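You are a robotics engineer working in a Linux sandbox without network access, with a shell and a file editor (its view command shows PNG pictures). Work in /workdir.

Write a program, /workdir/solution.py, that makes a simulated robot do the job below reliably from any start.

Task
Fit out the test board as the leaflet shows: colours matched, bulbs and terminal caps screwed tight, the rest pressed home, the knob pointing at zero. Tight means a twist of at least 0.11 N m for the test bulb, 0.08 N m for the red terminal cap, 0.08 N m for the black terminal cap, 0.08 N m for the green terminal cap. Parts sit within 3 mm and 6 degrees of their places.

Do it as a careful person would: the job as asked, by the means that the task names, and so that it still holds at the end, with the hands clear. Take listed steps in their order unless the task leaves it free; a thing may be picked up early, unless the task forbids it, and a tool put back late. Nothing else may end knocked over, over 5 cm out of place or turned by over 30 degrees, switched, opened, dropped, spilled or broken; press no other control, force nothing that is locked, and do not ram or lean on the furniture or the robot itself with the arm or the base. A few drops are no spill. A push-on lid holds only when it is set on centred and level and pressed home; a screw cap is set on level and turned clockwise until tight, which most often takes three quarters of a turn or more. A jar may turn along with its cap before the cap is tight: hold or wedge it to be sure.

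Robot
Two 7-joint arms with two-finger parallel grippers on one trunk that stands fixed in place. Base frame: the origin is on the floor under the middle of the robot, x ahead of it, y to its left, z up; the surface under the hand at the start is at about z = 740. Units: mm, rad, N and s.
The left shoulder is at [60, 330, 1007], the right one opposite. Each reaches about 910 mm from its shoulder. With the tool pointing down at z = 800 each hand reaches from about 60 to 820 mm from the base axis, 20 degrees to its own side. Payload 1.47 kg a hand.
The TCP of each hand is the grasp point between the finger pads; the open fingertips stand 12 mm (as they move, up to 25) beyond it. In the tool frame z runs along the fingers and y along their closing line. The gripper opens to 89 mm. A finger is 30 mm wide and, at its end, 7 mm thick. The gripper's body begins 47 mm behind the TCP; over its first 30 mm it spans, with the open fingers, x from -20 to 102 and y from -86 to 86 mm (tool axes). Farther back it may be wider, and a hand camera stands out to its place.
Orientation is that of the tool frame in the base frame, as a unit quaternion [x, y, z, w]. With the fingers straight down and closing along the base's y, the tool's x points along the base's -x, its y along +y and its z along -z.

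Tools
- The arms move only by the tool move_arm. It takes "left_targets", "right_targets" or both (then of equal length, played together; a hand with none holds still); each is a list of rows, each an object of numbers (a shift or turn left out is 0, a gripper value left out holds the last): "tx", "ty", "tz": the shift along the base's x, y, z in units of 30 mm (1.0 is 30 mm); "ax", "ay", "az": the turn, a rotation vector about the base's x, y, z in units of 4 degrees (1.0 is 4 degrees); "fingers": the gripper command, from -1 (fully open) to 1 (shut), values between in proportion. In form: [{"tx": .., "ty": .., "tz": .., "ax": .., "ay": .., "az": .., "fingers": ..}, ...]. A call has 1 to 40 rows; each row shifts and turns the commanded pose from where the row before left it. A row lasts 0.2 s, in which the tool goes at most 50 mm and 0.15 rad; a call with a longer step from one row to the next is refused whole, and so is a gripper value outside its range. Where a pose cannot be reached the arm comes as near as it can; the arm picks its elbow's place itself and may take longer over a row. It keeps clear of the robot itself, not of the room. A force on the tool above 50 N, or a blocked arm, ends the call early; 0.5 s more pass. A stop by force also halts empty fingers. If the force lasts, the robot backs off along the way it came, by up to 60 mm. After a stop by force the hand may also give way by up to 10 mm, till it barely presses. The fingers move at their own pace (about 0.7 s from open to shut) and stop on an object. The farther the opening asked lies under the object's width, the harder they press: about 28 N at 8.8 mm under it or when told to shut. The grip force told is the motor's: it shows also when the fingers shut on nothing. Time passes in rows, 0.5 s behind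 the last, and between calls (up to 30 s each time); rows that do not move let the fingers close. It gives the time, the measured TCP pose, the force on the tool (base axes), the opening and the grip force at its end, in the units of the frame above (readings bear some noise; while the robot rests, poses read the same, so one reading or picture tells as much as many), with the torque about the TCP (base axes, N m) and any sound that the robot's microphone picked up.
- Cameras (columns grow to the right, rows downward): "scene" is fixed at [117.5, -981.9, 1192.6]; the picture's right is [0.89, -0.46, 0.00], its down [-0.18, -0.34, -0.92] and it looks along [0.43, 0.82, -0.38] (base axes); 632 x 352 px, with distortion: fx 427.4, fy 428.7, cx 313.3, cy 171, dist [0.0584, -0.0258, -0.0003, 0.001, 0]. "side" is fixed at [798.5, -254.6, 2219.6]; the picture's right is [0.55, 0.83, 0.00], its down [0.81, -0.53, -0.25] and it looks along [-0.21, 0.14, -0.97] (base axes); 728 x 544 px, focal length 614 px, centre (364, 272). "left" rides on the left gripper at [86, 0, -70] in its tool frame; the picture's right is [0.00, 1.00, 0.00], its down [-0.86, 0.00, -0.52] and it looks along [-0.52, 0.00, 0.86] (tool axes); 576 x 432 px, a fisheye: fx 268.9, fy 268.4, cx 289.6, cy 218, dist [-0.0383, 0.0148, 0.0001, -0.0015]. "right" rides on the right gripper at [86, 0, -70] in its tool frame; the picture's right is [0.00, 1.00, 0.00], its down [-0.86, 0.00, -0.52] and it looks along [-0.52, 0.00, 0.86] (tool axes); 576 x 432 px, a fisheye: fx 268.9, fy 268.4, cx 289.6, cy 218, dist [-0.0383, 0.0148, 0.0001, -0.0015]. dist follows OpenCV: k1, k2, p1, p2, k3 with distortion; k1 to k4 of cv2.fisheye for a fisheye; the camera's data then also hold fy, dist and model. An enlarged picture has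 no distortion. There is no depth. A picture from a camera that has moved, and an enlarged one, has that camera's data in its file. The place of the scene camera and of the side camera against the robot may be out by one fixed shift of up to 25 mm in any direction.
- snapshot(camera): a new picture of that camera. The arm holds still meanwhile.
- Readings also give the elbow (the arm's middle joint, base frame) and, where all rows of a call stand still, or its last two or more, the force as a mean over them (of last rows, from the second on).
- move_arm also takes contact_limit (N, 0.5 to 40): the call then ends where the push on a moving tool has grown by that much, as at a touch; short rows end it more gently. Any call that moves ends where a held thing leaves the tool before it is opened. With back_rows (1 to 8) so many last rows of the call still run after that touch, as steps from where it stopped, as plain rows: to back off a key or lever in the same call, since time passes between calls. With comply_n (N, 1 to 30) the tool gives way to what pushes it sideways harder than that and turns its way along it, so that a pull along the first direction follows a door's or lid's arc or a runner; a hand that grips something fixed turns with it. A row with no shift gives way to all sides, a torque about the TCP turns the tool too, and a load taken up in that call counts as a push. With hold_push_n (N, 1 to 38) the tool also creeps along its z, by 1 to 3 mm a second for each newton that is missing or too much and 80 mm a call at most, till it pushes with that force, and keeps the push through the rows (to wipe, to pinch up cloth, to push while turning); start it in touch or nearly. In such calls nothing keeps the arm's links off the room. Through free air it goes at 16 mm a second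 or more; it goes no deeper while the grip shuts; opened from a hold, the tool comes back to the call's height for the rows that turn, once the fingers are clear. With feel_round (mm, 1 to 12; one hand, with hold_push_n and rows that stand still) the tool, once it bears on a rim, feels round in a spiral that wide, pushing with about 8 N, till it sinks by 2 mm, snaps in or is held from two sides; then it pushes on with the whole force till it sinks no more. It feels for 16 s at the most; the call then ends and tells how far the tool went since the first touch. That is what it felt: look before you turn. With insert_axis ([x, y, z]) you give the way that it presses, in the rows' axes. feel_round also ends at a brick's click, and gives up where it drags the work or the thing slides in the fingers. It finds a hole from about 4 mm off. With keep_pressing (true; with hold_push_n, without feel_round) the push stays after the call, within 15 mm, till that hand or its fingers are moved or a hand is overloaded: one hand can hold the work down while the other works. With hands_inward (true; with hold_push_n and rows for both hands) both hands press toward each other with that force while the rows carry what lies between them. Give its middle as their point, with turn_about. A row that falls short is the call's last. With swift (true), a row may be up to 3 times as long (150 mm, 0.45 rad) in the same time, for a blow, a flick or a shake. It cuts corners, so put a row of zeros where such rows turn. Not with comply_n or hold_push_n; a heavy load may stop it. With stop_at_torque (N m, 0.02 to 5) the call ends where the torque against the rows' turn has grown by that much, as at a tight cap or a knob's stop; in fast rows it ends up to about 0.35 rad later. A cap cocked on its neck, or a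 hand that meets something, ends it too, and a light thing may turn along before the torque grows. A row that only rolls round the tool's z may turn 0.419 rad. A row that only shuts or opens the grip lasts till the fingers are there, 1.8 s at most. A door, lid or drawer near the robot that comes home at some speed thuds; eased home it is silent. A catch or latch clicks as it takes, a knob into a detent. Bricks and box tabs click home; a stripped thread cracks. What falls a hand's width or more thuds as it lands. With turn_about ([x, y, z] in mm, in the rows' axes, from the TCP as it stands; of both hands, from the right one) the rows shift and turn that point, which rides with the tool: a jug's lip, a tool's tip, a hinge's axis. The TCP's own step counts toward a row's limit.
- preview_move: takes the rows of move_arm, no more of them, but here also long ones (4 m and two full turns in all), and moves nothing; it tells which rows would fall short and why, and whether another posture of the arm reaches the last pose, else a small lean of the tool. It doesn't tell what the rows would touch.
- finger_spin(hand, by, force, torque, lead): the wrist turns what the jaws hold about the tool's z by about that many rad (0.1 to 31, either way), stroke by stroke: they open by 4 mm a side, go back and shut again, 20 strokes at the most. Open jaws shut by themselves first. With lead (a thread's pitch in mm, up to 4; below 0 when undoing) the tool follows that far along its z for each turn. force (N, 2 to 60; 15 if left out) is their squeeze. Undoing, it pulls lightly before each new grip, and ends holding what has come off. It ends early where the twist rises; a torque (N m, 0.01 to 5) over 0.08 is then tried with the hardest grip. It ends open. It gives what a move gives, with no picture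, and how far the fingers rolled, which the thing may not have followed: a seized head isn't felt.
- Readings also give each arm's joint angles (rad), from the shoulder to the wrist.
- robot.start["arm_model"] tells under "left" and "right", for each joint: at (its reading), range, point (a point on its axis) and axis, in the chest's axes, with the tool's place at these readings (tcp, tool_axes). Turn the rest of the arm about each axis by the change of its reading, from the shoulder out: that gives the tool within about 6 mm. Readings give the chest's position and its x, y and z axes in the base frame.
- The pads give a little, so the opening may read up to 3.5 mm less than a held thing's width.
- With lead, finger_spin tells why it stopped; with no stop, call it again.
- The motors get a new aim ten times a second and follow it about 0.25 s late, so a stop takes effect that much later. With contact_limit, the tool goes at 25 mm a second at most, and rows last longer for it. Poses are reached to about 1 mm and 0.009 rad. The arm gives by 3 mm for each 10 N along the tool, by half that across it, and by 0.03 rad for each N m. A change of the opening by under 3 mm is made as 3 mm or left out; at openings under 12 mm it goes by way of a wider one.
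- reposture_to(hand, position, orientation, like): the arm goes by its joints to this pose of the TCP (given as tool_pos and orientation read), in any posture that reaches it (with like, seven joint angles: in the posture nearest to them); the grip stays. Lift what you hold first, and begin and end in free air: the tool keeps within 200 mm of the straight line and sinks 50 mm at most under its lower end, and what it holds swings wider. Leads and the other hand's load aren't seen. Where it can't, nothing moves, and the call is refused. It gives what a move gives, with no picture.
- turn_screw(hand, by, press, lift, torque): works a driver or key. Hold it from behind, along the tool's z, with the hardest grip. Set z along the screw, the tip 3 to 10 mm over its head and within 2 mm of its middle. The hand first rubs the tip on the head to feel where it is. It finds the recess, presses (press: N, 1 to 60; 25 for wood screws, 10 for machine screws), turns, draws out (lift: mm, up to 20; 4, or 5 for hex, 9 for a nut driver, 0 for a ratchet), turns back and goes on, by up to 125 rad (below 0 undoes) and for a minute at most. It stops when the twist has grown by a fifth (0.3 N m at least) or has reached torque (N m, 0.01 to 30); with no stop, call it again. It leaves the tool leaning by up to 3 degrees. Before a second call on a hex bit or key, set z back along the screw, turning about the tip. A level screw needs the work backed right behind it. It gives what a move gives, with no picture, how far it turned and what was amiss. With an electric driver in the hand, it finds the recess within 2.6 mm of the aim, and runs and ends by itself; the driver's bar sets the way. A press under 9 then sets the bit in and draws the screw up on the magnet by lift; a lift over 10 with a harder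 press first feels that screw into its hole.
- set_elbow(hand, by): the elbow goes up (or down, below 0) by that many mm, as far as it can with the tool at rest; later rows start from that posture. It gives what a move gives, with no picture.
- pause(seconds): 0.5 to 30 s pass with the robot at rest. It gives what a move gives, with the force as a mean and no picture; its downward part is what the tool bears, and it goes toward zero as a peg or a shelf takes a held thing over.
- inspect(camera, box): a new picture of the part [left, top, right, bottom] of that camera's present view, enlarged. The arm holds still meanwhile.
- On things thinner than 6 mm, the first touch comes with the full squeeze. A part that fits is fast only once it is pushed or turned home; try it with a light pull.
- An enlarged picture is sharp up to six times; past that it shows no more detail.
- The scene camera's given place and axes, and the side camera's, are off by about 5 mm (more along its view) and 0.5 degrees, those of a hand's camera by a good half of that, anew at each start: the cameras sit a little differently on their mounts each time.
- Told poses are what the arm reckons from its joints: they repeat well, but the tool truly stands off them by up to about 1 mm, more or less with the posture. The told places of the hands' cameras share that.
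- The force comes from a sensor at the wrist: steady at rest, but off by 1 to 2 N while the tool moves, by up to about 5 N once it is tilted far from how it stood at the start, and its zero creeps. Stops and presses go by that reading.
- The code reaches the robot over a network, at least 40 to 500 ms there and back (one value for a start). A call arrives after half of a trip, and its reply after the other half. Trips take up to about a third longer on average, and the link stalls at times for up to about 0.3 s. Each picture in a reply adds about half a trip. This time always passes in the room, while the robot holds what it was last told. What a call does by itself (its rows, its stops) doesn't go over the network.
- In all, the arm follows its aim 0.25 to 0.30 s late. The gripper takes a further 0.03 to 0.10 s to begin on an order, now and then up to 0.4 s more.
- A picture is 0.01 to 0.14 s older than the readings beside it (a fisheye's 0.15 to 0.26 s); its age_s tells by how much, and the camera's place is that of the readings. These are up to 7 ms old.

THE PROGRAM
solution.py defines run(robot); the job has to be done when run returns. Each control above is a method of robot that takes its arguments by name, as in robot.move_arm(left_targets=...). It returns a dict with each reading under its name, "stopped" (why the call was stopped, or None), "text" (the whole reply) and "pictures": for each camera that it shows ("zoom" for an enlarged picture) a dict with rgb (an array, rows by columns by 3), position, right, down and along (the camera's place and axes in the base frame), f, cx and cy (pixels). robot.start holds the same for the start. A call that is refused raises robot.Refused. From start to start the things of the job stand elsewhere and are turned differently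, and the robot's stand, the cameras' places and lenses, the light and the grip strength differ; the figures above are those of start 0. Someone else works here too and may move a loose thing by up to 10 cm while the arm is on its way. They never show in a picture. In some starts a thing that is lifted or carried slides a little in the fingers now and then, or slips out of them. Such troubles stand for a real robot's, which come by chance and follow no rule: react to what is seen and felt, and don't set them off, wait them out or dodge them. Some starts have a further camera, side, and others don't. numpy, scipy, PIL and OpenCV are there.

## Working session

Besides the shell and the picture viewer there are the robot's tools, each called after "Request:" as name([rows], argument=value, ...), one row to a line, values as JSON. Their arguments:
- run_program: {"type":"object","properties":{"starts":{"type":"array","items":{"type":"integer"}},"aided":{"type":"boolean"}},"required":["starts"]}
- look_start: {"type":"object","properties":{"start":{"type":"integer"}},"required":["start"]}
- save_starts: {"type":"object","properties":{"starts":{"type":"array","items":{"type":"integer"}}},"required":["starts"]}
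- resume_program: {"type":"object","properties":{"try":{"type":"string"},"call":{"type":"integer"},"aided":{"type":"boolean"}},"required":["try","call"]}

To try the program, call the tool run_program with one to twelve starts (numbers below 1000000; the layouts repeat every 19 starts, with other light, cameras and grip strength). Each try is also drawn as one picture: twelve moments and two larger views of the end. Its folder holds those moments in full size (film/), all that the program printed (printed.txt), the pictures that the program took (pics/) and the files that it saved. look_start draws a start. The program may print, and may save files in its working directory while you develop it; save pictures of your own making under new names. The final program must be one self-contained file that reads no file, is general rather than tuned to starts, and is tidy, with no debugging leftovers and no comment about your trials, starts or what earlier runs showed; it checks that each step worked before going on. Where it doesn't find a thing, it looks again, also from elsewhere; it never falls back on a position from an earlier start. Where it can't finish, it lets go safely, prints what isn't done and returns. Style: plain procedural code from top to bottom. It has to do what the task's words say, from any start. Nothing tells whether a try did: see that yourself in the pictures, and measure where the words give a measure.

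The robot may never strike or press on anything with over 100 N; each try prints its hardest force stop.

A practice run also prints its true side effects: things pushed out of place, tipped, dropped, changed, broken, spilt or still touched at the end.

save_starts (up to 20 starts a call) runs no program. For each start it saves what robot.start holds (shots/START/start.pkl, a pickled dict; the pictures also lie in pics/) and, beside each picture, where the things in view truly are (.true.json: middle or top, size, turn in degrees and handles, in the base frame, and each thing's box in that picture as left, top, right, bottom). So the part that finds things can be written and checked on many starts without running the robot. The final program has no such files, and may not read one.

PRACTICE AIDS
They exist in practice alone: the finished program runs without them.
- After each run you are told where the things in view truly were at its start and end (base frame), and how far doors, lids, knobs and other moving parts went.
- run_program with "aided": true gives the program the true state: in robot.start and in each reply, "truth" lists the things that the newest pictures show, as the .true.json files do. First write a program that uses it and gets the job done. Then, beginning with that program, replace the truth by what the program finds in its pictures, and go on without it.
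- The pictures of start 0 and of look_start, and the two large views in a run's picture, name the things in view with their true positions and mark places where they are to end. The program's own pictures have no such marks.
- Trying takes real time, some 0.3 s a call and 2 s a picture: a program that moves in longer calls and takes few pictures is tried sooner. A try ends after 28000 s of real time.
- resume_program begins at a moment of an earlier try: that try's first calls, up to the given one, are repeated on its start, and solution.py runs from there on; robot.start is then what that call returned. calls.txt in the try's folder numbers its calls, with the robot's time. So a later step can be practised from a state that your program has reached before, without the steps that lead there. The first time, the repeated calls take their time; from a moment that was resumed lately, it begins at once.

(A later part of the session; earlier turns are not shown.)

Request:
run_program(starts=[314,315,316,317,318,319,320,321,322,331])

```text
start 314: the program ran to its end; ended at 1881 s after 838 calls; force stops 1, the hardest at 50 N; side effects: none; picture: runs/043_start314/film.png
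truly, at the start (base frame, mm): test bulb middle [510.0, 325.0, 782.0], turned -90.0 degrees; test bulb middle [591.0, 153.0, 759.0], turned 43.0 degrees; fuse carrier middle [572.0, -285.0, 752.0], turned -84.0 degrees; fuse carrier middle [602.0, -135.0, 752.0], turned 12.0 degrees; black capacitor middle [373.0, 154.0, 752.0], turned -27.0 degrees; shorting link middle [413.0, 407.0, 746.0], turned -75.0 degrees; yellow capacitor middle [675.0, 285.0, 753.0], turned -142.0 degrees; shorting link middle [240.0, 315.0, 746.0], turned -78.0 degrees; blue capacitor middle [596.0, 261.0, 755.0], turned -93.0 degrees; shorting link middle [263.0, 35.0, 746.0], turned 40.0 degrees; red capacitor middle [232.0, 418.0, 756.0], turned -84.0 degrees; shorting link middle [501.0, 178.0, 746.0], turned 38.0 degrees; regulator knob middle [351.0, -394.0, 749.0], turned 79.0 degrees; orange lens middle [245.0, -166.0, 748.0], turned -135.0 degrees; green lens middle [613.0, -365.0, 748.0], turned 129.0 degrees; red terminal cap middle [278.0, -370.0, 749.0], turned -97.0 degrees
truly, at the end (base frame, mm): test bulb middle [499.0, 85.0, 816.0], turned -112.0 degrees; test bulb middle [499.0, 5.0, 816.0], turned 51.0 degrees; fuse carrier middle [497.0, -145.0, 796.0], turned -90.0 degrees; fuse carrier middle [497.0, -200.0, 796.0], turned -90.0 degrees; black capacitor middle [431.0, 93.0, 805.0], turned -90.0 degrees; shorting link middle [366.0, 37.0, 793.0], turned 90.0 degrees; yellow capacitor middle [431.0, 37.0, 807.0], turned 90.0 degrees; shorting link middle [367.0, -19.0, 793.0], turned -90.0 degrees; blue capacitor middle [431.0, -19.0, 808.0], turned 90.0 degrees; shorting link middle [347.0, 93.0, 793.0], turned -90.0 degrees; red capacitor middle [431.0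, -74.0, 810.0], turned -90.0 degrees; shorting link middle [348.0, -75.0, 793.0], turned 90.0 degrees; regulator knob middle [417.0, -149.0, 786.0], turned -88.0 degrees; orange lens middle [437.0, -211.0, 783.0], turned -131.0 degrees; green lens middle [399.0, -211.0, 783.0], turned 162.0 degrees; red terminal cap middle [351.0, -127.0, 791.0], turned -82.0 degrees
Setback: the blue capacitor could not be picked up
The board is fitted out.
cpu 138

start 315: the program ran to its end; ended at 2266 s after 1142 calls; force stops 0; side effects: none; picture: runs/043_start315/film.png
truly, at the start (base frame, mm): test bulb middle [684.0, 473.0, 759.0], turned -114.0 degrees; test bulb middle [633.0, 231.0, 758.0], turned -149.0 degrees; fuse carrier middle [760.0, -61.0, 752.0], turned 63.0 degrees; fuse carrier middle [471.0, -407.0, 752.0], turned 51.0 degrees; black capacitor middle [756.0, 337.0, 752.0], turned -100.0 degrees; shorting link middle [426.0, 205.0, 746.0], turned 15.0 degrees; yellow capacitor middle [503.0, 452.0, 753.0], turned -53.0 degrees; shorting link middle [367.0, 408.0, 746.0], turned -130.0 degrees; blue capacitor middle [418.0, 509.0, 755.0], turned 32.0 degrees; shorting link middle [762.0, 139.0, 746.0], turned 5.0 degrees; red capacitor middle [568.0, 480.0, 756.0], turned -89.0 degrees; shorting link middle [415.0, 418.0, 746.0], turned 43.0 degrees; regulator knob middle [574.0, -328.0, 749.0], turned -78.0 degrees; orange lens middle [672.0, -454.0, 748.0], turned -162.0 degrees; green lens middle [765.0, -129.0, 748.0], turned 153.0 degrees; red terminal cap middle [491.0, -271.0, 749.0], turned -47.0 degrees
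truly, at the end (base frame, mm): test bulb middle [649.0, 135.0, 816.0], turned -96.0 degrees; test bulb middle [649.0, 55.0, 816.0], turned -13.0 degrees; fuse carrier middle [647.0, -150.0, 797.0], turned 90.0 degrees; fuse carrier middle [647.0, -95.0, 796.0], turned 90.0 degrees; black capacitor middle [581.0, 143.0, 805.0], turned 90.0 degrees; shorting link middle [497.0, 143.0, 793.0], turned -90.0 degrees; yellow capacitor middle [581.0, 87.0, 807.0], turned 90.0 degrees; shorting link middle [549.0, 12.0, 786.0], turned 18.0 degrees; blue capacitor middle [581.0, 31.0, 808.0], turned 90.0 degrees; shorting link middle [516.0, 87.0, 793.0], turned -90.0 degrees; red capacitor middle [581.0, -25.0, 810.0], turned 90.0 degrees; shorting link middle [516.0, 31.0, 793.0], turned -91.0 degrees; regulator knob middle [567.0, -99.0, 786.0], turned -89.0 degrees; orange lens middle [587.0, -161.0, 783.0], turned -134.0 degrees; green lens middle [549.0, -161.0, 783.0], turned 118.0 degrees; red terminal cap middle [501.0, -77.0, 791.0], turned -16.0 degrees
Setback: the bulb is not where it was
Setback: the left hand was stopped on its way
Setback: the link slipped out of the fingers
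Setback: the right hand was stopped on its way
Setback: the link slipped out of the fingers
Setback: the link had to be left to find its own rest
Setback: the link cannot be reached
Not done: link
cpu 219

start 316: the program ran to its end; ended at 1843 s after 914 calls; force stops 0; side effects: none; picture: runs/043_start316/film.png
truly, at the start (base frame, mm): test bulb middle [518.0, 280.0, 759.0], turned 161.0 degrees; test bulb middle [720.0, 225.0, 758.0], turned -85.0 degrees; fuse carrier middle [491.0, -435.0, 752.0], turned 1.0 degrees; fuse carrier middle [619.0, -417.0, 752.0], turned -160.0 degrees; black capacitor middle [373.0, 420.0, 752.0], turned -5.0 degrees; shorting link middle [871.0, 305.0, 746.0], turned 128.0 degrees; yellow capacitor middle [392.0, 36.0, 753.0], turned -67.0 degrees; shorting link middle [610.0, 254.0, 746.0], turned -168.0 degrees; blue capacitor middle [594.0, 555.0, 755.0], turned -41.0 degrees; shorting link middle [787.0, 398.0, 746.0], turned -72.0 degrees; red capacitor middle [416.0, 232.0, 756.0], turned 156.0 degrees; shorting link middle [808.0, 283.0, 746.0], turned 148.0 degrees; regulator knob middle [482.0, -336.0, 749.0], turned -43.0 degrees; orange lens middle [538.0, -225.0, 748.0], turned 0.0 degrees; green lens middle [600.0, -186.0, 748.0], turned -174.0 degrees; red terminal cap middle [411.0, -48.0, 749.0], turned -29.0 degrees
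truly, at the end (base frame, mm): test bulb middle [649.0, 105.0, 816.0], turned -39.0 degrees; test bulb middle [649.0, 185.0, 816.0], turned 17.0 degrees; fuse carrier middle [646.0, -100.0, 796.0], turned 90.0 degrees; fuse carrier middle [647.0, -45.0, 796.0], turned -90.0 degrees; black capacitor middle [581.0, 193.0, 805.0], turned -90.0 degrees; shorting link middle [516.0, 81.0, 793.0], turned 90.0 degrees; yellow capacitor middle [581.0, 137.0, 807.0], turned -90.0 degrees; shorting link middle [497.0, 25.0, 793.0], turned -90.0 degrees; blue capacitor middle [581.0, 81.0, 808.0], turned 90.0 degrees; shorting link middle [516.0, 137.0, 793.0], turned -90.0 degrees; red capacitor middle [581.0, 25.0, 810.0], turned -90.0 degrees; shorting link middle [497.0, 193.0, 793.0], turned -90.0 degrees; regulator knob middle [567.0, -49.0, 786.0], turned -90.0 degrees; orange lens middle [587.0, -111.0, 783.0], turned 31.0 degrees; green lens middle [549.0, -111.0, 783.0], turned -85.0 degrees; red terminal cap middle [501.0, -27.0, 791.0], turned -22.0 degrees
Setback: the link could not be picked up
Setback: the link had to be dragged free
The board is fitted out.
cpu 121

start 317: the program ran to its end; ended at 1784 s after 858 calls; force stops 1, the hardest at 50 N; side effects: none; picture: runs/043_start317/film.png
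truly, at the start (base frame, mm): test bulb middle [660.0, 275.0, 782.0], turned -90.0 degrees; test bulb middle [802.0, 245.0, 759.0], turned 83.0 degrees; fuse carrier middle [405.0, -596.0, 752.0], turned 59.0 degrees; fuse carrier middle [425.0, -203.0, 752.0], turned -14.0 degrees; black capacitor middle [361.0, 222.0, 752.0], turned 80.0 degrees; shorting link middle [507.0, 127.0, 746.0], turned 36.0 degrees; yellow capacitor middle [494.0, 417.0, 753.0], turned 152.0 degrees; shorting link middle [435.0, 129.0, 746.0], turned 167.0 degrees; blue capacitor middle [435.0, 8.0, 755.0], turned 92.0 degrees; shorting link middle [400.0, 76.0, 746.0], turned 90.0 degrees; red capacitor middle [574.0, 406.0, 756.0], turned -83.0 degrees; shorting link middle [401.0, -72.0, 746.0], turned -40.0 degrees; regulator knob middle [490.0, -411.0, 749.0], turned 82.0 degrees; orange lens middle [615.0, -529.0, 748.0], turned -165.0 degrees; green lens middle [444.0, -432.0, 748.0], turned -100.0 degrees; red terminal cap middle [518.0, -322.0, 749.0], turned 144.0 degrees
truly, at the end (base frame, mm): test bulb middle [649.0, 35.0, 816.0], turned -111.0 degrees; test bulb middle [649.0, -45.0, 816.0], turned 37.0 degrees; fuse carrier middle [647.0, -250.0, 796.0], turned 90.0 degrees; fuse carrier middle [647.0, -195.0, 796.0], turned 90.0 degrees; black capacitor middle [581.0, 43.0, 805.0], turned -90.0 degrees; shorting link middle [498.0, -125.0, 793.0], turned -90.0 degrees; yellow capacitor middle [581.0, -13.0, 807.0], turned -90.0 degrees; shorting link middle [517.0, -69.0, 793.0], turned -90.0 degrees; blue capacitor middle [581.0, -68.0, 808.0], turned 90.0 degrees; shorting link middle [517.0, -13.0, 793.0], turned -90.0 degrees; red capacitor middle [581.0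, -125.0, 810.0], turned 90.0 degrees; shorting link middle [497.0, 43.0, 793.0], turned 90.0 degrees; regulator knob middle [567.0, -199.0, 786.0], turned -90.0 degrees; orange lens middle [587.0, -261.0, 783.0], turned -134.0 degrees; green lens middle [549.0, -261.0, 783.0], turned -69.0 degrees; red terminal cap middle [501.0, -177.0, 791.0], turned 121.0 degrees
Setback: the left hand was stopped on its way
Setback: the yellow capacitor slipped out of the fingers
Setback: the blue capacitor slipped out of the fingers
Setback: the link could not be picked up
The board is fitted out.
cpu 108

start 318: the program ran to its end; ended at 2203 s after 1111 calls; force stops 0; side effects: none; picture: runs/043_start318/film.png
truly, at the start (base frame, mm): test bulb middle [719.0, 430.0, 759.0], turned 6.0 degrees; test bulb middle [679.0, 299.0, 758.0], turned -49.0 degrees; fuse carrier middle [652.0, -396.0, 754.0], turned -126.0 degrees; fuse carrier middle [561.0, -314.0, 752.0], turned -115.0 degrees; black capacitor middle [661.0, 256.0, 776.0], turned -160.0 degrees; shorting link middle [518.0, 166.0, 746.0], turned -114.0 degrees; yellow capacitor middle [382.0, -159.0, 753.0], turned 72.0 degrees; shorting link middle [680.0, 175.0, 746.0], turned 110.0 degrees; blue capacitor middle [415.0, 161.0, 755.0], turned -151.0 degrees; shorting link middle [333.0, 245.0, 746.0], turned -36.0 degrees; red capacitor middle [358.0, 79.0, 756.0], turned -7.0 degrees; shorting link middle [395.0, 420.0, 746.0], turned -110.0 degrees; regulator knob middle [561.0, -407.0, 749.0], turned -61.0 degrees; orange lens middle [607.0, -518.0, 748.0], turned -158.0 degrees; green lens middle [472.0, -593.0, 748.0], turned 92.0 degrees; red terminal cap middle [476.0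, -267.0, 749.0], turned 6.0 degrees
truly, at the end (base frame, mm): test bulb middle [599.0, 85.0, 816.0], turned 60.0 degrees; test bulb middle [599.0, 5.0, 816.0], turned 128.0 degrees; fuse carrier middle [596.0, -200.0, 796.0], turned 90.0 degrees; fuse carrier middle [596.0, -145.0, 796.0], turned 90.0 degrees; black capacitor middle [531.0, 93.0, 805.0], turned -90.0 degrees; shorting link middle [447.0, -75.0, 793.0], turned -90.0 degrees; yellow capacitor middle [531.0, 37.0, 807.0], turned 90.0 degrees; shorting link middle [466.0, 37.0, 793.0], turned 90.0 degrees; blue capacitor middle [531.0, -19.0, 808.0], turned -90.0 degrees; shorting link middle [447.0, 93.0, 793.0], turned -90.0 degrees; red capacitor middle [531.0, -75.0, 810.0], turned -90.0 degrees; shorting link middle [466.0, -19.0, 793.0], turned 90.0 degrees; regulator knob middle [517.0, -149.0, 786.0], turned -90.0 degrees; orange lens middle [537.0, -211.0, 783.0], turned -129.0 degrees; green lens middle [499.0, -211.0, 783.0], turned 120.0 degrees; red terminal cap middle [451.0, -127.0, 791.0], turned -21.0 degrees
Setback: the bulb is not held as it should be
Setback: something is in the way of the bulb
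Setback: something is in the way of the bulb
Setback: something is in the way of the bulb
Setback: something is in the way of the bulb
Setback: something is in the way of the bulb
Setback: something is in the way of the bulb
Setback: something is in the way of the bulb
Setback: the bulb had to be left to find its own rest
The board is fitted out.
cpu 149

start 319: the program ran to its end; ended at 2005 s after 825 calls; force stops 0; side effects: none; picture: runs/043_start319/film.png
truly, at the start (base frame, mm): test bulb middle [888.0, 261.0, 759.0], turned 64.0 degrees; test bulb middle [746.0, 212.0, 759.0], turned -111.0 degrees; fuse carrier middle [550.0, -445.0, 752.0], turned -166.0 degrees; fuse carrier middle [572.0, -231.0, 754.0], turned -45.0 degrees; black capacitor middle [544.0, 442.0, 752.0], turned 20.0 degrees; shorting link middle [412.0, 170.0, 746.0], turned 16.0 degrees; yellow capacitor middle [780.0, 430.0, 753.0], turned -76.0 degrees; shorting link middle [701.0, 462.0, 746.0], turned -74.0 degrees; blue capacitor middle [628.0, 482.0, 755.0], turned 158.0 degrees; shorting link middle [367.0, 385.0, 746.0], turned -44.0 degrees; red capacitor middle [401.0, 86.0, 756.0], turned -15.0 degrees; shorting link middle [444.0, 486.0, 746.0], turned 23.0 degrees; regulator knob middle [547.0, -374.0, 749.0], turned -98.0 degrees; orange lens middle [477.0, -393.0, 748.0], turned -162.0 degrees; green lens middle [730.0, -27.0, 748.0], turned 92.0 degrees; red terminal cap middle [390.0, -114.0, 749.0], turned 124.0 degrees
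truly, at the end (base frame, mm): test bulb middle [649.0, 55.0, 816.0], turned -6.0 degrees; test bulb middle [649.0, 135.0, 816.0], turned 10.0 degrees; fuse carrier middle [646.0, -95.0, 796.0], turned 90.0 degrees; fuse carrier middle [646.0, -150.0, 796.0], turned 90.0 degrees; black capacitor middle [581.0, 143.0, 805.0], turned -90.0 degrees; shorting link middle [516.0, 87.0, 793.0], turned -90.0 degrees; yellow capacitor middle [581.0, 87.0, 807.0], turned 90.0 degrees; shorting link middle [516.0, 31.0, 793.0], turned 90.0 degrees; blue capacitor middle [581.0, 31.0, 808.0], turned 90.0 degrees; shorting link middle [498.0, -25.0, 793.0], turned 91.0 degrees; red capacitor middle [581.0, -24.0, 810.0], turned -90.0 degrees; shorting link middle [497.0, 143.0, 793.0], turned 91.0 degrees; regulator knob middle [567.0, -99.0, 786.0], turned -90.0 degrees; orange lens middle [587.0, -161.0, 783.0], turned -96.0 degrees; green lens middle [549.0, -161.0, 783.0], turned 86.0 degrees; red terminal cap middle [501.0, -77.0, 791.0], turned 127.0 degrees
Setback: the orange lens could not be picked up
The board is fitted out.
cpu 143

start 320: the program ran to its end; ended at 1851 s after 848 calls; force stops 0; side effects: none; picture: runs/043_start320/film.png
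truly, at the start (base frame, mm): test bulb middle [751.0, 330.0, 759.0], turned 10.0 degrees; test bulb middle [624.0, 114.0, 758.0], turned -104.0 degrees; fuse carrier middle [646.0, -94.0, 752.0], turned 78.0 degrees; fuse carrier middle [707.0, -308.0, 752.0], turned -143.0 degrees; black capacitor middle [459.0, 492.0, 752.0], turned 143.0 degrees; shorting link middle [643.0, 289.0, 746.0], turned 166.0 degrees; yellow capacitor middle [299.0, 158.0, 753.0], turned 32.0 degrees; shorting link middle [291.0, 306.0, 746.0], turned 45.0 degrees; blue capacitor middle [560.0, 454.0, 755.0], turned 19.0 degrees; shorting link middle [321.0, 456.0, 746.0], turned -16.0 degrees; red capacitor middle [589.0, 207.0, 756.0], turned -44.0 degrees; shorting link middle [312.0, -56.0, 746.0], turned -119.0 degrees; regulator knob middle [362.0, -332.0, 749.0], turned 149.0 degrees; orange lens middle [358.0, -388.0, 748.0], turned 98.0 degrees; green lens middle [458.0, -411.0, 748.0], turned -162.0 degrees; red terminal cap middle [303.0, -229.0, 749.0], turned -20.0 degrees
truly, at the end (base frame, mm): test bulb middle [549.0, 135.0, 816.0], turned 14.0 degrees; test bulb middle [549.0, 55.0, 816.0], turned -12.0 degrees; fuse carrier middle [546.0, -150.0, 796.0], turned 90.0 degrees; fuse carrier middle [546.0, -95.0, 797.0], turned -90.0 degrees; black capacitor middle [481.0, 143.0, 805.0], turned 90.0 degrees; shorting link middle [416.0, 31.0, 793.0], turned 89.0 degrees; yellow capacitor middle [481.0, 87.0, 807.0], turned -90.0 degrees; shorting link middle [416.0, 87.0, 793.0], turned 90.0 degrees; blue capacitor middle [481.0, 31.0, 808.0], turned 90.0 degrees; shorting link middle [398.0, -25.0, 793.0], turned -90.0 degrees; red capacitor middle [481.0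, -25.0, 810.0], turned 90.0 degrees; shorting link middle [397.0, 143.0, 793.0], turned 90.0 degrees; regulator knob middle [467.0, -99.0, 786.0], turned -90.0 degrees; orange lens middle [487.0, -161.0, 783.0], turned -49.0 degrees; green lens middle [449.0, -161.0, 783.0], turned -43.0 degrees; red terminal cap middle [401.0, -77.0, 791.0], turned -11.0 degrees
Setback: the link is not fast in its seat
Setback: the link is not held as it should be
Setback: the link had to be left to find its own rest
The board is fitted out.
cpu 109

start 321: the program ran to its end; ended at 2039 s after 853 calls; force stops 1, the hardest at 50 N; side effects: none; picture: runs/043_start321/film.png
truly, at the start (base frame, mm): test bulb middle [789.0, 284.0, 759.0], turned 91.0 degrees; test bulb middle [617.0, 212.0, 758.0], turned -83.0 degrees; fuse carrier middle [367.0, -239.0, 752.0], turned 61.0 degrees; fuse carrier middle [560.0, -473.0, 752.0], turned -20.0 degrees; black capacitor middle [347.0, 124.0, 752.0], turned 86.0 degrees; shorting link middle [665.0, 453.0, 746.0], turned -35.0 degrees; yellow capacitor middle [706.0, 120.0, 753.0], turned 145.0 degrees; shorting link middle [510.0, 222.0, 746.0], turned 45.0 degrees; blue capacitor middle [333.0, 269.0, 755.0], turned 84.0 degrees; shorting link middle [422.0, 199.0, 746.0], turned -153.0 degrees; red capacitor middle [482.0, 505.0, 756.0], turned -71.0 degrees; shorting link middle [352.0, 199.0, 746.0], turned 131.0 degrees; regulator knob middle [442.0, -293.0, 749.0], turned -86.0 degrees; orange lens middle [709.0, -174.0, 748.0], turned -172.0 degrees; green lens middle [757.0, -331.0, 748.0], turned -115.0 degrees; red terminal cap middle [576.0, -210.0, 749.0], turned -11.0 degrees
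truly, at the end (base frame, mm): test bulb middle [599.0, 135.0, 816.0], turned -76.0 degrees; test bulb middle [599.0, 55.0, 816.0], turned -33.0 degrees; fuse carrier middle [596.0, -95.0, 796.0], turned 90.0 degrees; fuse carrier middle [596.0, -150.0, 796.0], turned 90.0 degrees; black capacitor middle [531.0, 144.0, 805.0], turned -90.0 degrees; shorting link middle [466.0, 87.0, 793.0], turned 89.0 degrees; yellow capacitor middle [531.0, 87.0, 807.0], turned 90.0 degrees; shorting link middle [466.0, 31.0, 793.0], turned -90.0 degrees; blue capacitor middle [531.0, 31.0, 808.0], turned -90.0 degrees; shorting link middle [448.0, -25.0, 793.0], turned -90.0 degrees; red capacitor middle [531.0, -25.0, 810.0], turned 90.0 degrees; shorting link middle [447.0, 143.0, 793.0], turned -90.0 degrees; regulator knob middle [517.0, -99.0, 786.0], turned -90.0 degrees; orange lens middle [537.0, -161.0, 783.0], turned 160.0 degrees; green lens middle [499.0, -161.0, 783.0], turned -86.0 degrees; red terminal cap middle [451.0, -77.0, 791.0], turned -65.0 degrees
Setback: the link had to be dragged free
Setback: the link had to be dragged free
Setback: the link could not be picked up
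The board is fitted out.
cpu 99

start 322: the program ran to its end; ended at 2794 s after 1295 calls; force stops 0; side effects: none; picture: runs/043_start322/film.png
truly, at the start (base frame, mm): test bulb middle [710.0, 425.0, 782.0], turned -90.0 degrees; test bulb middle [710.0, 335.0, 782.0], turned -90.0 degrees; fuse carrier middle [772.0, -431.0, 752.0], turned -105.0 degrees; fuse carrier middle [519.0, -214.0, 752.0], turned -79.0 degrees; black capacitor middle [812.0, 229.0, 752.0], turned -24.0 degrees; shorting link middle [451.0, 298.0, 746.0], turned -47.0 degrees; yellow capacitor middle [477.0, 78.0, 753.0], turned 162.0 degrees; shorting link middle [809.0, 388.0, 746.0], turned -24.0 degrees; blue capacitor middle [458.0, 167.0, 755.0], turned 97.0 degrees; shorting link middle [876.0, 300.0, 746.0], turned -101.0 degrees; red capacitor middle [646.0, 270.0, 756.0], turned 78.0 degrees; shorting link middle [543.0, 257.0, 746.0], turned -155.0 degrees; regulator knob middle [604.0, -284.0, 749.0], turned -98.0 degrees; orange lens middle [817.0, -279.0, 748.0], turned -88.0 degrees; green lens middle [592.0, -184.0, 748.0], turned 124.0 degrees; red terminal cap middle [455.0, -105.0, 749.0], turned 139.0 degrees
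truly, at the end (base frame, mm): test bulb middle [699.0, 105.0, 816.0], turned -27.0 degrees; test bulb middle [699.0, 185.0, 816.0], turned -82.0 degrees; fuse carrier middle [696.0, -100.0, 797.0], turned 90.0 degrees; fuse carrier middle [697.0, -45.0, 797.0], turned 90.0 degrees; black capacitor middle [450.0, -17.0, 753.0], turned 120.0 degrees; shorting link middle [547.0, 193.0, 793.0], turned -90.0 degrees; yellow capacitor middle [631.0, 138.0, 807.0], turned -90.0 degrees; shorting link middle [566.0, 137.0, 793.0], turned -90.0 degrees; blue capacitor middle [631.0, 82.0, 808.0], turned -90.0 degrees; shorting link middle [547.0, 25.0, 793.0], turned 90.0 degrees; red capacitor middle [630.0, 25.0, 810.0], turned -90.0 degrees; shorting link middle [566.0, 81.0, 793.0], turned -90.0 degrees; regulator knob middle [617.0, -49.0, 786.0], turned -89.0 degrees; orange lens middle [637.0, -111.0, 783.0], turned -48.0 degrees; green lens middle [599.0, -111.0, 783.0], turned 124.0 degrees; red terminal cap middle [551.0, -27.0, 791.0], turned 143.0 degrees
Setback: the black capacitor did not go in
Setback: the black capacitor did not go in
Setback: the black capacitor did not go in
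Setback: the black capacitor is not held as it should be
Setback: the black capacitor did not go in
Setback: the black capacitor did not go in
Setback: the black capacitor is not held as it should be
Setback: the black capacitor had to be left to find its own rest
Setback: the black capacitor is not held as it should be
Setback: the black capacitor is not held as it should be
Setback: the black capacitor is not held as it should be
Setback: the black capacitor is not where it was
Setback: the black capacitor did not go in
Setback: the black capacitor did not go in
Setback: the black capacitor did not go in
Setback: the black capacitor is not held as it should be
Setback: the link had to be dragged free
Setback: the link had to be dragged free
Setback: the knob slipped out of the fingers
Setback: the orange lens had to be left to find its own rest
Not done: black capacitor
cpu 176

start 331: the program ran to its end; ended at 2084 s after 856 calls; force stops 0; side effects: none; picture: runs/043_start331/film.png
truly, at the start (base frame, mm): test bulb middle [841.0, 262.0, 759.0], turned -34.0 degrees; test bulb middle [734.0, 290.0, 758.0], turned 61.0 degrees; fuse carrier middle [386.0, -307.0, 752.0], turned -2.0 degrees; fuse carrier middle [442.0, -244.0, 752.0], turned -168.0 degrees; black capacitor middle [795.0, 411.0, 752.0], turned 11.0 degrees; shorting link middle [390.0, 282.0, 746.0], turned 10.0 degrees; yellow capacitor middle [473.0, 530.0, 753.0], turned 178.0 degrees; shorting link middle [433.0, 39.0, 746.0], turned -15.0 degrees; blue capacitor middle [578.0, 536.0, 755.0], turned -82.0 degrees; shorting link middle [422.0, 124.0, 746.0], turned 123.0 degrees; red capacitor middle [676.0, 527.0, 756.0], turned 21.0 degrees; shorting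 link middle [412.0, 205.0, 746.0], turned 176.0 degrees; regulator knob middle [517.0, -247.0, 749.0], turned -103.0 degrees; orange lens middle [374.0, -106.0, 748.0], turned -131.0 degrees; green lens middle [440.0, -330.0, 748.0], turned -178.0 degrees; red terminal cap middle [420.0, -68.0, 749.0], turned 101.0 degrees
truly, at the end (base frame, mm): test bulb middle [649.0, 105.0, 816.0], turned 5.0 degrees; test bulb middle [649.0, 185.0, 816.0], turned 31.0 degrees; fuse carrier middle [646.0, -100.0, 796.0], turned 90.0 degrees; fuse carrier middle [646.0, -45.0, 796.0], turned 90.0 degrees; black capacitor middle [581.0, 193.0, 805.0], turned -90.0 degrees; shorting link middle [516.0, 81.0, 793.0], turned -90.0 degrees; yellow capacitor middle [581.0, 136.0, 807.0], turned 90.0 degrees; shorting link middle [497.0, 25.0, 793.0], turned 91.0 degrees; blue capacitor middle [581.0, 81.0, 808.0], turned 90.0 degrees; shorting link middle [497.0, 193.0, 793.0], turned -90.0 degrees; red capacitor middle [581.0, 25.0, 810.0], turned 90.0 degrees; shorting link middle [516.0, 137.0, 793.0], turned -90.0 degrees; regulator knob middle [567.0, -49.0, 786.0], turned -90.0 degrees; orange lens middle [587.0, -111.0, 783.0], turned -101.0 degrees; green lens middle [549.0, -111.0, 783.0], turned -148.0 degrees; red terminal cap middle [501.0, -27.0, 791.0], turned 105.0 degrees
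Setback: the bulb is not where it was
The board is fitted out.
cpu 103
```

```bash
cd /workdir && cat dev/lg.sh dev/ev.py && bash dev/lg.sh runs/043_start322 | grep -vE "bore|examine|cl5" | grep -n "" | sed -n '1,400p' | grep -nE "black cap|SETBACK|pins|sink|felt|sits|over|eased" | cut -c1-200 | head -150
```

```text
#!/bin/bash
grep -vE "swing|maybe|leaning|found|stock|true_up" $1/log.txt | sed -e 's/stopped in row [0-9]* ([a-z]* hand): //; s/the force on the tool changed by as much as was asked/TOUCH/; s/; the commanded pose is now the measured one//; s/it sank and bears again, or is held from two sides/SANK/; s/the [a-z]* tool went since the first touch/went/; s/> move_arm//; s/.contact_limit.: /cl/; s/.hold_push_n.: /push/; s/.feel_round.: /feel/; s/stops so far: [0-9]*, the hardest at [0-9]* N//; s/  */ /g' | cut -c1-200
import sys; sys.path.insert(0,'/workdir/dev')
from data import *
K={k.name:k for k in S.KINDS}
def events(run):
    out=[]
    with open(run+'/events.pkl','rb') as f:
        while True:
            try: out.append(pickle.load(f))
            except EOFError: return out
def setup(run):
    W.fixtures=np.full(S.MAP_SHAPE,740,np.float32)
    V=load(run); files=sorted(glob.glob(run+'/pics/*_zoom.png'),key=lambda f:int(f.split('/')[-1].split('_')[0]))
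    def get(k):
        V[k].rgb=cv2.imread(files[k])[:,:,::-1].copy(); return V[k]
    me=W.mount_error; W.cast={}; S.balance_colours([get(k) for k in range(24)]); W.mount_error=me
    return get
def label(im,t): cv2.putText(im,t,(2,11),0,0.38,(255,255,0),1,cv2.LINE_AA); return im
if __name__=='__main__':
    run,size,cols=sys.argv[1],int(sys.argv[2]),int(sys.argv[3]); get=setup(run); calls=[int(a) for a in sys.argv[4:]]
    ims=[label(draw(get(k),K[e['kind']],e['pose'],size),f"{e['call']} {e['name']} {e['fit']:.2f}") for e in events(run) if e['call'] in calls for k in e['views']]
    mont(ims,cols,'/workdir/pics/a.png')
3:3:[71 111] pins [ 4.23 -2.36] -6 -6
4:4:[71 111] pins [-2.14 4.24] -28 -6
5:5:[71 111] pins [ 4.34 -2.03] -2 -2
6:6:[71 111] pins [ 4.39 -2.17] -62 -62
7:7:[71 111] pins [ 4.29 -2.21] 0 0
8:8:[71 111] pins [-2.08 4.33] 62 82
9:9:[71 111] pins [ 4.39 -2.26] -2 -2
10:10:[71 111] pins [ 5.76 -3.48] 0 0
11:11:[71 111] pins [-3.43 5.72] -16 0
12:12:[71 111] pins [ 5.69 -3.19] 2 2
13:13:[71 111] pins [12.61 -1.1 ] 14 14
14:14:[71 111] pins [-1.59 10.7 ] -2 -76
15:15:[71 111] pins [12.54 -1.4 ] 0 0
16:16:[71 111] pins [ 2.72 -1.77] 8 8
17:17:[71 111] pins [-2.98 2.51] 8 -2
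18:18:[71 111] pins [ 2.68 -1.64] 10 10
19:19:[71 111] pins [-2.71 1.69] -78 -84
20:20:[71 111] pins [ 2.75 -1.76] 0 0
21:21:[71 111] pins [-0.7 -0.01] 80 80
22:22:[71 111] pins [-0.94 -0.18] 2 2
23:23:[71 111] pins [ 2.62 -1.78] -90 -90
24:24:[71 111] pins [ 2.61 -1.71] 2 2
25:25:[71 111] pins [-2.91 2.76] -66 64
26:26:[71 111] pins [ 2.74 -1.68] 16 16
28:28:[74 145] hover fuse fit 1.00 1.43 moved [ 2.11 -1.34 0.15] [0.03 0.02 0.18]
34:34:[88 175] hover fuse fit 1.00 1.36 moved [-0.94 2.51 0.31] [ 0.14 0.14 -0.39]
40:40:[106 213] over [-0.32 -0.33 15.01]
41:41:[107 215] sink 2.50 [-0.32 -0.33 15.41] F [ 0.1 -0.1 0.2] []
42:42:[108 216] sink 2.50 [ 0.58 -0.13 15.21] F [0.1 0. 3.2] []
43:43:[109 218] sink 4.00 [ 0.38 -0.23 15.31] F [ 1.1 -0.3 7.4] []
44:44:[110 219] sink 4.00 [ 0.18 -0.43 15.31] F [ 1.7 0.5 11.2] []
45:45:[111 220] sink 2.38 [ 0.18 -0.43 15.31] F [ 1. 0.2 13.5] []
46:46:[112 222] eased [ 0.18 -0.13 15.81] F [ 0.2 -0.1 -0.1] []
48:48:[113 228] felt [-0.02 -2.33 5.31] []
49:49:[114 229] sink 2.50 [0.1 0. 7.81] F [-2.2 -1.1 3.4] []
50:50:[115 231] sink 4.00 [-0.2 -0.2 7.71] F [0.2 0.4 5.9] []
51:51:[116 232] sink 4.00 [-0.5 -0.2 7.61] F [-0.8 -0.2 10.2] []
53:53:[117 233] sink 4.00 [-0.8 0.3 3.61] F [1.3 0.6 9.9] ['snap']
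54:54:[118 235] eased [-0.4 0.5 3.51] F [ 0.1 0.1 -0.6] ['snap']
59:59:[128 250] hover fuse fit 1.01 1.37 moved [-0.53 -0.32 0.01] [0. 0.01 0.21]
65:65:[141 278] hover fuse fit 1.01 1.38 moved [-0.31 1.98 0.01] [-0.07 -0.02 0.12]
71:71:[159 315] over [-0.14 0.3 15.63]
72:72:[160 316] sink 2.50 [-0.24 0.1 15.43] F [-0.1 -0.1 0. ] []
73:73:[161 317] sink 2.50 [ 0.16 0.2 15.43] F [-0.2 -0.2 3.1] []
74:74:[162 319] sink 4.00 [-0.14 0. 15.43] F [0.8 0.5 7.6] []
75:75:[163 320] sink 4.00 [-0.24 0. 15.53] F [ 0.7 0.5 11.9] []
76:76:[164 321] sink 1.79 [-0.14 0. 15.53] F [ 0. -0.2 14.4] []
77:77:[165 323] eased [-0.34 0. 15.33] F [-0.5 0. 0.8] []
79:79:[166 329] felt [-0.54 -1.8 5.33] []
80:80:[167 331] sink 2.50 [0. 0. 7.93] F [-1. -0.4 2. ] []
81:81:[168 332] sink 4.00 [-0.3 -0.2 7.83] F [0.2 0.5 5.9] []
82:82:[169 333] sink 4.00 [-0.5 -0.4 7.43] F [-0.7 -0.1 10.5] []
83:83:[170 334] sink 4.00 [-0.9 -0.5 3.83] F [ 1.5 0.7 10.8] []
85:85:[171 336] sink 4.00 [-0.8 -0.5 3.73] F [-0.1 0. 14.9] ['snap']
86:86:[172 337] eased [-0.6 -0.4 3.63] F [ 3.2 0.9 -2.1] ['snap']
91:91:[182 355] hover bulb fit 1.48 1.17 moved [-0.47 0.75 0.01] [0.05 0.08 0.92]
94:94:[189 373] over [ 0.05 0.46 24.47]
95:95:[190 375] sink 2.50 [ 0.15 0.26 23.87] F [-0.1 -0.1 0. ] []
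96:96:[191 376] sink 2.50 [ 0.45 -0.64 21.97] F [ 0. -0.1 0.1] []
97:97:[192 377] sink 2.50 [-0.65 0.26 18.97] F [-0.1 0. -0.1] []
98:98:[193 379] sink 2.50 [-0.25 0.06 16.67] F [-0.6 -0.3 -0.1] []
99:99:[194 380] sink 2.50 [-0.55 0.06 13.57] F [-3.6 -0.1 0.2] []
100:100:[195 382] sink 2.50 [-0.55 0.06 13.57] F [-5.3 0.5 4. ] []
101:101:[196 383] sink 2.55 [-0.65 0.06 13.57] F [-1.4 -0.5 4.9] []
102:102:[197 384] sink 1.78 [-0.75 0.06 13.57] F [-0.1 -0.4 6.7] []
103:103:[198 386] eased [-0.65 0.06 13.57] F [-0.6 -0.1 0.2] []
105:105:[199 386] sits 11.07 (np.float64(0.5155934964593348), np.float64(0.4904363481061431))
111:111:[211 478] hover bulb fit 1.63 1.31 moved [ 0.6 0.62 -0.13] [0.16 0.12 0.4 ]
114:114:[219 497] over [ 0.08 0.34 23.65]
115:115:[220 498] sink 2.50 [ 0.28 -0.66 24.35] F [-0.2 0. -0.1] []
116:116:[221 499] sink 2.50 [-0.12 0.14 21.55] F [-0.1 0. -0.1] []
117:117:[222 501] sink 2.50 [-0.12 0.14 19.15] F [-0.2 0. -0.1] []
118:118:[223 502] sink 2.50 [-0.12 0.34 16.85] F [-0.2 0. 0. ] []
119:119:[224 503] sink 2.50 [-0.42 0.44 13.85] F [-1.8 0.5 0. ] []
120:120:[225 505] sink 2.50 [-0.42 0.34 13.85] F [-6.1 2.4 3.5] []
121:121:[226 506] sink 2.98 [-0.62 0.54 13.85] F [ 1. -0.4 4.8] []
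122:122:[227 507] sink 1.87 [-0.62 0.44 13.85] F [-1. 1.1 7.7] []
123:123:[228 509] eased [-0.52 0.44 13.85] F [-0.7 0.3 0.1] []
125:125:[229 509] sits 11.36 (np.float64(0.6158386667764987), np.float64(0.4618078850598932))
130:130:[238 597] PICK black capacitor left carry [811.24 228.82 751.98] cost 24.00 z [ 0.19 -0.09 -0.98] w 24.93 42.93
131:131:[242 603] pins [ 3.75 -1.02] 0 0
132:132:[242 603] hover black capacitor fit 0.98 1.14 moved [ 0.06 -0.28 0.01] [ 0.18 -0.15 0.97]
133:133:[246 612] grip black capacitor left 1 fit 0.94 foot moved [-0.36 0. 0.62] turned [-0. -0.33 -0. ] 
134:134:[246 612] PUT black capacitor left [438.75 26.02 751.59] z [ 0.1 -0.18 -0.98]
135:135:[250 618] grip black capacitor left 1 fit 0.84 foot moved [-0.29 0. 0.29] turned [-0. -0.11 0. ] 
137:137:[253 626] PICK black capacitor right side [448. 10. 751.59] cost 7.60 z [-0. -0. -1.] w 25.00 43.00
138:138:[257 634] pins [2.7 0.33] 14 14
139:139:[257 634] hover black capacitor fit 0.98 1.23 moved [-0.65 -3.49 0.07] [ 6.63 -12.47 -0.39]
140:140:[260 643] PASS black capacitor right side
141:141:[265 652] pins [ 2.54 -0.98] 22 22
142:142:[265 652] grip black capacitor right 2 fit 0.55 foot moved [-0.93 0.94 -0.09] turned [-22.38 0.15 -0.41] 
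143:143:[271 662] pins [ 1.55 -2.39] -32 -2
144:144:[271 662] grip black capacitor left 2 fit 0.55 foot moved [ 0.16 -0.1 1.07] turned [0.16 0.53 1.73] 
145:145:[271 662] SET black capacitor left [630.53 193.37 785.26] cost 0.26
146:146:[274 670] grip black capacitor left 1 fit 0.75 foot moved [-1.3 0. 1.95] turned [ 0. -1.5 0. ] SLID
147:147:[275 674] over [-0.35 0.52 11.74]
148:148:[276 675] sink 2.50 [ 0.15 -0.58 12.54] F [-0.6 -0.2 2. ] []
149:149:[277 677] sink 4.00 [-0.55 -0.48 12.44] F [ 0.9 -0.9 6.7] []
150:150:[278 678] sink 4.00 [-0.55 -0.48 12.44] F [-0.8 -0.2 11.2] []
151:151:[279 679] sink 2.38 [-0.65 -0.28 12.44] F [-1.5 -0.3 14.7] []
152:152:[280 681] eased [-0.75 -0.18 12.54] F [-0.4 0.1 0.5] []
154:154:[281 698] felt [ 0.55 -1.48 9.44] []
155:155:[282 698] grip black capacitor left 1 fit 0.64 foot moved [ 0.2 0. -0.92] turned [-0. 0.28 -0. ] 
156:156:[282 698] sits 9.45 (np.float64(1.9170575260010563), np.float64(1.326089029998464))
157:157:[284 702] SETBACK the black capacitor did not go in 
158:158:[288 709] pins [ 1.77 -1.62] -42 0
159:159:[288 709] grip black capacitor left 2 fit 0.56 foot moved [-1.09 0.12 1.2 ] turned [-0.01 -0.56 -0.18] 
160:160:[288 709] SET black capacitor left [630.53 193.37 785.26] cost 0.27
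161:161:[291 717] grip black capacitor left 1 fit 0.73 foot moved [-2.3 0. 2. ] turned [-0. -2.8 -0. ] SLID
162:162:[292 720] over [ 0.31 0.87 11.38]
163:163:[293 722] sink 2.50 [ 0.91 -0.23 12.78] F [2.3 0.4 1.4] []
164:164:[294 723] sink 2.50 [ 0.91 -0.33 12.78] F [1.1 0.7 4.7] []
165:165:[295 724] sink 4.00 [ 0.41 -0.23 12.68] F [ 1. 0.8 10.3] []
166:166:[296 726] sink 3.15 [ 0.21 -0.43 12.48] F [ 0.7 0.3 13.9] []
167:167:[297 727] eased [ 0.71 -1.03 12.68] F [3. 0.3 0.1] []
169:169:[298 744] felt [ 0.21 -0.73 9.38] []
170:170:[299 744] grip black capacitor left 1 fit 0.65 foot moved [ 2.38 0. -0.65] turned [0. 2.87 0. ] SLID
171:171:[299 744] sits 10.21 (np.float64(1.7885507376102388), np.float64(3.0119095108371154))
172:172:[301 748] SETBACK the black capacitor did not go in 
173:173:[305 755] pins [ 2.77 -1.27] 70 70
174:174:[305 755] grip black capacitor left 2 fit 0.54 foot moved [-2.27 0.01 1.08] turned [ 3.15 -1.97 -69.87] SLID
175:175:[305 755] SET black capacitor left [630.53 193.37 785.26] cost 0.02
176:176:[308 762] grip black capacitor left 1 fit 0.73 foot moved [-0.28 0. 0.1 ] turned [-0. -0.16 -0. ] 
177:177:[309 766] over [-0.03 0.06 12.07]
178:178:[310 767] sink 2.50 [ 0.17 -0.04 12.47] F [0. 0.2 2.6] []
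179:179:[311 768] sink 4.00 [-0.13 -0.14 12.47] F [1.2 0. 7. ] []
180:180:[312 770] sink 4.00 [-0.23 -0.14 12.47] F [ 0.9 0.2 10.7] []
181:181:[313 771] sink 2.81 [-0.13 -0.14 12.47] F [-0.8 0.7 15.2] []
182:182:[314 772] eased [-0.23 -0.34 12.27] F [0.5 0. 0.7] []
184:184:[315 790] felt [2.47 1.76 9.57] []
185:185:[316 790] grip black capacitor left 1 fit 0.58 foot moved [-0.85 0. -0.98] turned [-0. -0.92 0. ] 
186:186:[316 790] sits 9.57 (np.float64(3.1765116574217487), np.float64(0.7717684581300781))
187:187:[318 794] SETBACK the black capacitor did not go in 
188:188:[318 794] PASS black capacitor left axial
189:189:[322 799] pins [ 2.78 -1.29] 0 0
190:190:[322 799] grip black capacitor left 2 fit 0.54 foot moved [-1.22 0.49 0.03] turned [-0.22 -0.89 -0.04] 
191:191:[328 810] pins [ 4.16 -0.92] -84 -84
192:192:[328 810] grip black capacitor right 2 fit 0.46 foot moved [ 0.16 1.05 -0.65] turned [83.86 -0.3 -0.4 ] 
193:193:[328 810] SETBACK the black capacitor is not held as it should be 
194:194:[329 810] grip black capacitor right 1 fit 0.54 foot moved [0.16 0. 0.19] turned [ 0. -0.22 0. ] 
195:195:[329 810] PUT black capacitor right [464.02 -8.75 751.59] z [-0. -0. -1.]
196:196:[332 818] grip black capacitor right 1 fit 0.54 foot moved [0.06 0. 0. ] turned [-0. -0.32 0. ] 
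199:199:[387 901] pins [ 4.87 -4.29] -80 -80
200:200:[387 901] pins [ 5.37 -2.1 ] 6 6
201:201:[387 901] pins [11.12 -2.26] 4 4
202:202:[387 901] pins [ 3.79 -2.92] 4 4
203:203:[387 901] PICK black capacitor right side [448. -18. 751.59] cost 7.36 z [-0. -0. -1.] w 25.00 43.00
204:204:[390 910] pins [2.09 0.34] -90 -90
205:205:[390 910] hover black capacitor fit 0.98 1.25 moved [ 0.24 0.96 -0.09] [77.57 44.95 -0.5 ]
206:206:[393 918] PASS black capacitor right side
```

```bash
cd /workdir && bash dev/lg.sh runs/043_start322 | grep -E "black cap" | cut -c1-160 | sed -n '20,90p'; OMP_NUM_THREADS=1 python3 dev/ev.py runs/043_start322 300 5 242 257 265 271 274 288 305 328 390
```

```text
[305 755] grip black capacitor left 2 fit 0.54 foot moved [-2.27 0.01 1.08] turned [ 3.15 -1.97 -69.87] SLID
[305 755] SET black capacitor left [630.53 193.37 785.26] cost 0.02
[308 762] grip black capacitor left 1 fit 0.73 foot moved [-0.28 0. 0.1 ] turned [-0. -0.16 -0. ] 
[316 790] grip black capacitor left 1 fit 0.58 foot moved [-0.85 0. -0.98] turned [-0. -0.92 0. ] 
[318 794] SETBACK the black capacitor did not go in 
[318 794] PASS black capacitor left axial
[322 799] grip black capacitor left 2 fit 0.54 foot moved [-1.22 0.49 0.03] turned [-0.22 -0.89 -0.04] 
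[328 810] grip black capacitor right 2 fit 0.46 foot moved [ 0.16 1.05 -0.65] turned [83.86 -0.3 -0.4 ] 
[328 810] SETBACK the black capacitor is not held as it should be 
[329 810] grip black capacitor right 1 fit 0.54 foot moved [0.16 0. 0.19] turned [ 0. -0.22 0. ] 
[329 810] PUT black capacitor right [464.02 -8.75 751.59] z [-0. -0. -1.]
[332 818] grip black capacitor right 1 fit 0.54 foot moved [0.06 0. 0. ] turned [-0. -0.32 0. ] 
[387 901] PICK black capacitor right side [448. -18. 751.59] cost 7.36 z [-0. -0. -1.] w 25.00 43.00
[390 910] hover black capacitor fit 0.98 1.25 moved [ 0.24 0.96 -0.09] [77.57 44.95 -0.5 ]
[393 918] PASS black capacitor right side
[398 925] grip black capacitor right 2 fit 0.57 foot moved [-0.73 0.78 -0.4 ] turned [-36.2 2.83 0.7 ] 
[404 936] grip black capacitor left 2 fit 0.58 foot moved [-0.3 0.6 0.98] turned [-0.34 0.51 -1.85] 
[404 936] SET black capacitor left [630.53 193.37 785.26] cost 0.20
[407 944] grip black capacitor left 1 fit 0.77 foot moved [-0.23 0. 0.24] turned [-0. -0.18 0. ] 
[415 972] grip black capacitor left 1 fit 0.60 foot moved [ 2.17 0. -0.11] turned [ 0. 2.67 -0. ] SLID
[417 975] SETBACK the black capacitor did not go in 
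[421 982] grip black capacitor left 2 fit 0.57 foot moved [-0.22 -0.18 -0.08] turned [-0.27 -0.22 -3.83] 
[421 982] SET black capacitor left [630.53 193.37 785.26] cost 0.18
[424 989] grip black capacitor left 1 fit 0.76 foot moved [-0.49 0. -0.84] turned [-0. -0.41 0. ] 
[439 1026] grip black capacitor left 1 fit 0.35 foot moved [ 0.47 0. -0.71] turned [ 0. 0.73 -0. ] 
[441 1030] SETBACK the black capacitor did not go in 
[445 1036] grip black capacitor left 2 fit 0.46 foot moved [ 9.26 -0.26 -2.22] turned [ 0.77 15.59 1.71] SLID
[445 1036] SETBACK the black capacitor is not held as it should be 
[446 1036] grip black capacitor left 1 fit 0.88 foot moved [ 9.14 0. -1.8 ] turned [ 0. 15.65 -0. ] SLID
[446 1036] PUT black capacitor left [461.42 -30.21 751.18] z [ 0.64 -0.58 -0.5 ]
[452 1046] grip black capacitor left 1 fit 0.77 foot moved [-0.9 0. 0.13] turned [-0. 0.29 -0. ] 
[455 1054] SETBACK the black capacitor had to be left to find its own rest 
[513 1149] PICK black capacitor right side [450.44 -18.91 751.7 ] cost 7.65 z [-0. 0. -1.] w 25.00 43.00
[516 1158] hover black capacitor fit 1.00 1.23 moved [1.07 0.45 0.15] [ 6.2 -5.02 0.02]
[519 1166] PASS black capacitor right side
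[524 1173] grip black capacitor right 2 fit 0.47 foot moved [-0.26 -0.96 -0.27] turned [2.2 0.1 0.01] 
[524 1173] SETBACK the black capacitor is not held as it should be 
[525 1173] grip black capacitor right 1 fit 0.77 foot moved [-0.37 0. -0.27] turned [-0. 0.26 -0. ] 
[525 1173] PUT black capacitor right [464.02 5.25 751.64] z [-0. -0. -1.]
[528 1180] grip black capacitor right 1 fit 0.97 foot moved [-0.23 0. -0.69] turned [-0. 0.19 -0. ] 
[531 1188] PICK black capacitor right side [448. -4. 751.64] cost 7.37 z [-0. -0. -1.] w 25.00 43.00
[534 1191] hover black capacitor fit 1.00 1.24 moved [-0.42 0.09 0.32] [8.45 5.58 0.09]
[537 1200] PASS black capacitor right side
[541 1205] grip black capacitor right 2 fit 0.38 foot moved [-0.09 -0.57 -0.94] turned [-3.95 1.2 0.29] 
[541 1205] SETBACK the black capacitor is not held as it should be 
[542 1205] grip black capacitor right 1 fit 0.58 foot moved [-0.38 0. -0.51] turned [-0. 0.77 0. ] 
[542 1205] PUT black capacitor right [464.02 5.25 751.65] z [-0. 0. -1.]
[545 1213] grip black capacitor right 1 fit 0.76 foot moved [-0.06 0. -1.01] turned [-0. 0.5 0. ] 
[548 1220] PICK black capacitor right side [448. -4. 751.65] cost 7.37 z [-0. -0. -1.] w 25.00 43.00
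[551 1223] hover black capacitor fit 1.00 1.21 moved [-0.82 -0.04 0.24] [1.26 1.47 0.14]
[554 1232] PASS black capacitor right side
[558 1237] grip black capacitor right 2 fit 0.46 foot moved [-0.35 0.57 0.18] turned [-10.01 0.18 -0.36] 
[558 1237] SETBACK the black capacitor is not held as it should be 
[559 1237] grip black capacitor right 1 fit 0.66 foot moved [0.32 0. 0.3 ] turned [-0. 0.4 0. ] 
[559 1237] PUT black capacitor right [464.02 5.25 751.66] z [-0. 0. -1.]
[562 1245] grip black capacitor right 1 fit 0.85 foot moved [0. 0. 0.33] turned [0. 0.01 0. ] 
[565 1253] PICK black capacitor right side [448. -4. 751.66] cost 7.37 z [-0. -0. -1.] w 25.00 43.00
[568 1255] hover black capacitor fit 1.00 0.11 moved [-1.4 3.16 -0.05] [19.54 13.59 9.13]
[568 1255] SETBACK the black capacitor is not where it was 
[626 1342] PICK black capacitor right side [442.58 6.17 751.86] cost 7.41 z [ 0. 0. -1.] w 25.00 43.00
[629 1351] hover black capacitor fit 1.08 1.31 moved [ 0.55 -0.95 0.11] [ 6.76 4.37 -0.28]
[632 1359] PASS black capacitor right side
[637 1366] grip black capacitor right 2 fit 0.51 foot moved [-1.01 1.05 0.22] turned [37.88 -0.42 -0.05] 
[643 1377] grip black capacitor left 2 fit 0.55 foot moved [-0.92 0.19 0.64] turned [-0.33 -0.08 -0.19] 
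[643 1377] SET black capacitor left [630.53 193.37 785.26] cost 0.30
[646 1382] grip black capacitor left 1 fit 0.86 foot moved [0.56 0. 0.67] turned [ 0. 0.68 -0. ] 
[654 1403] grip black capacitor left 1 fit 0.72 foot moved [-0.73 0. 0.51] turned [-0. -0.81 0. ] 
[656 1407] SETBACK the black capacitor did not go in 
[660 1412] grip black capacitor left 2 fit 0.58 foot moved [-0.6 0.15 0.14] turned [-0.27 -1.08 3.72] 
[660 1412] SET black capacitor left [630.53 193.37 785.26] cost 0.29
[663 1418] grip black capacitor left 1 fit 0.88 foot moved [-0.3 0. 0.16] turned [ 0. -0.1 -0. ] 
```

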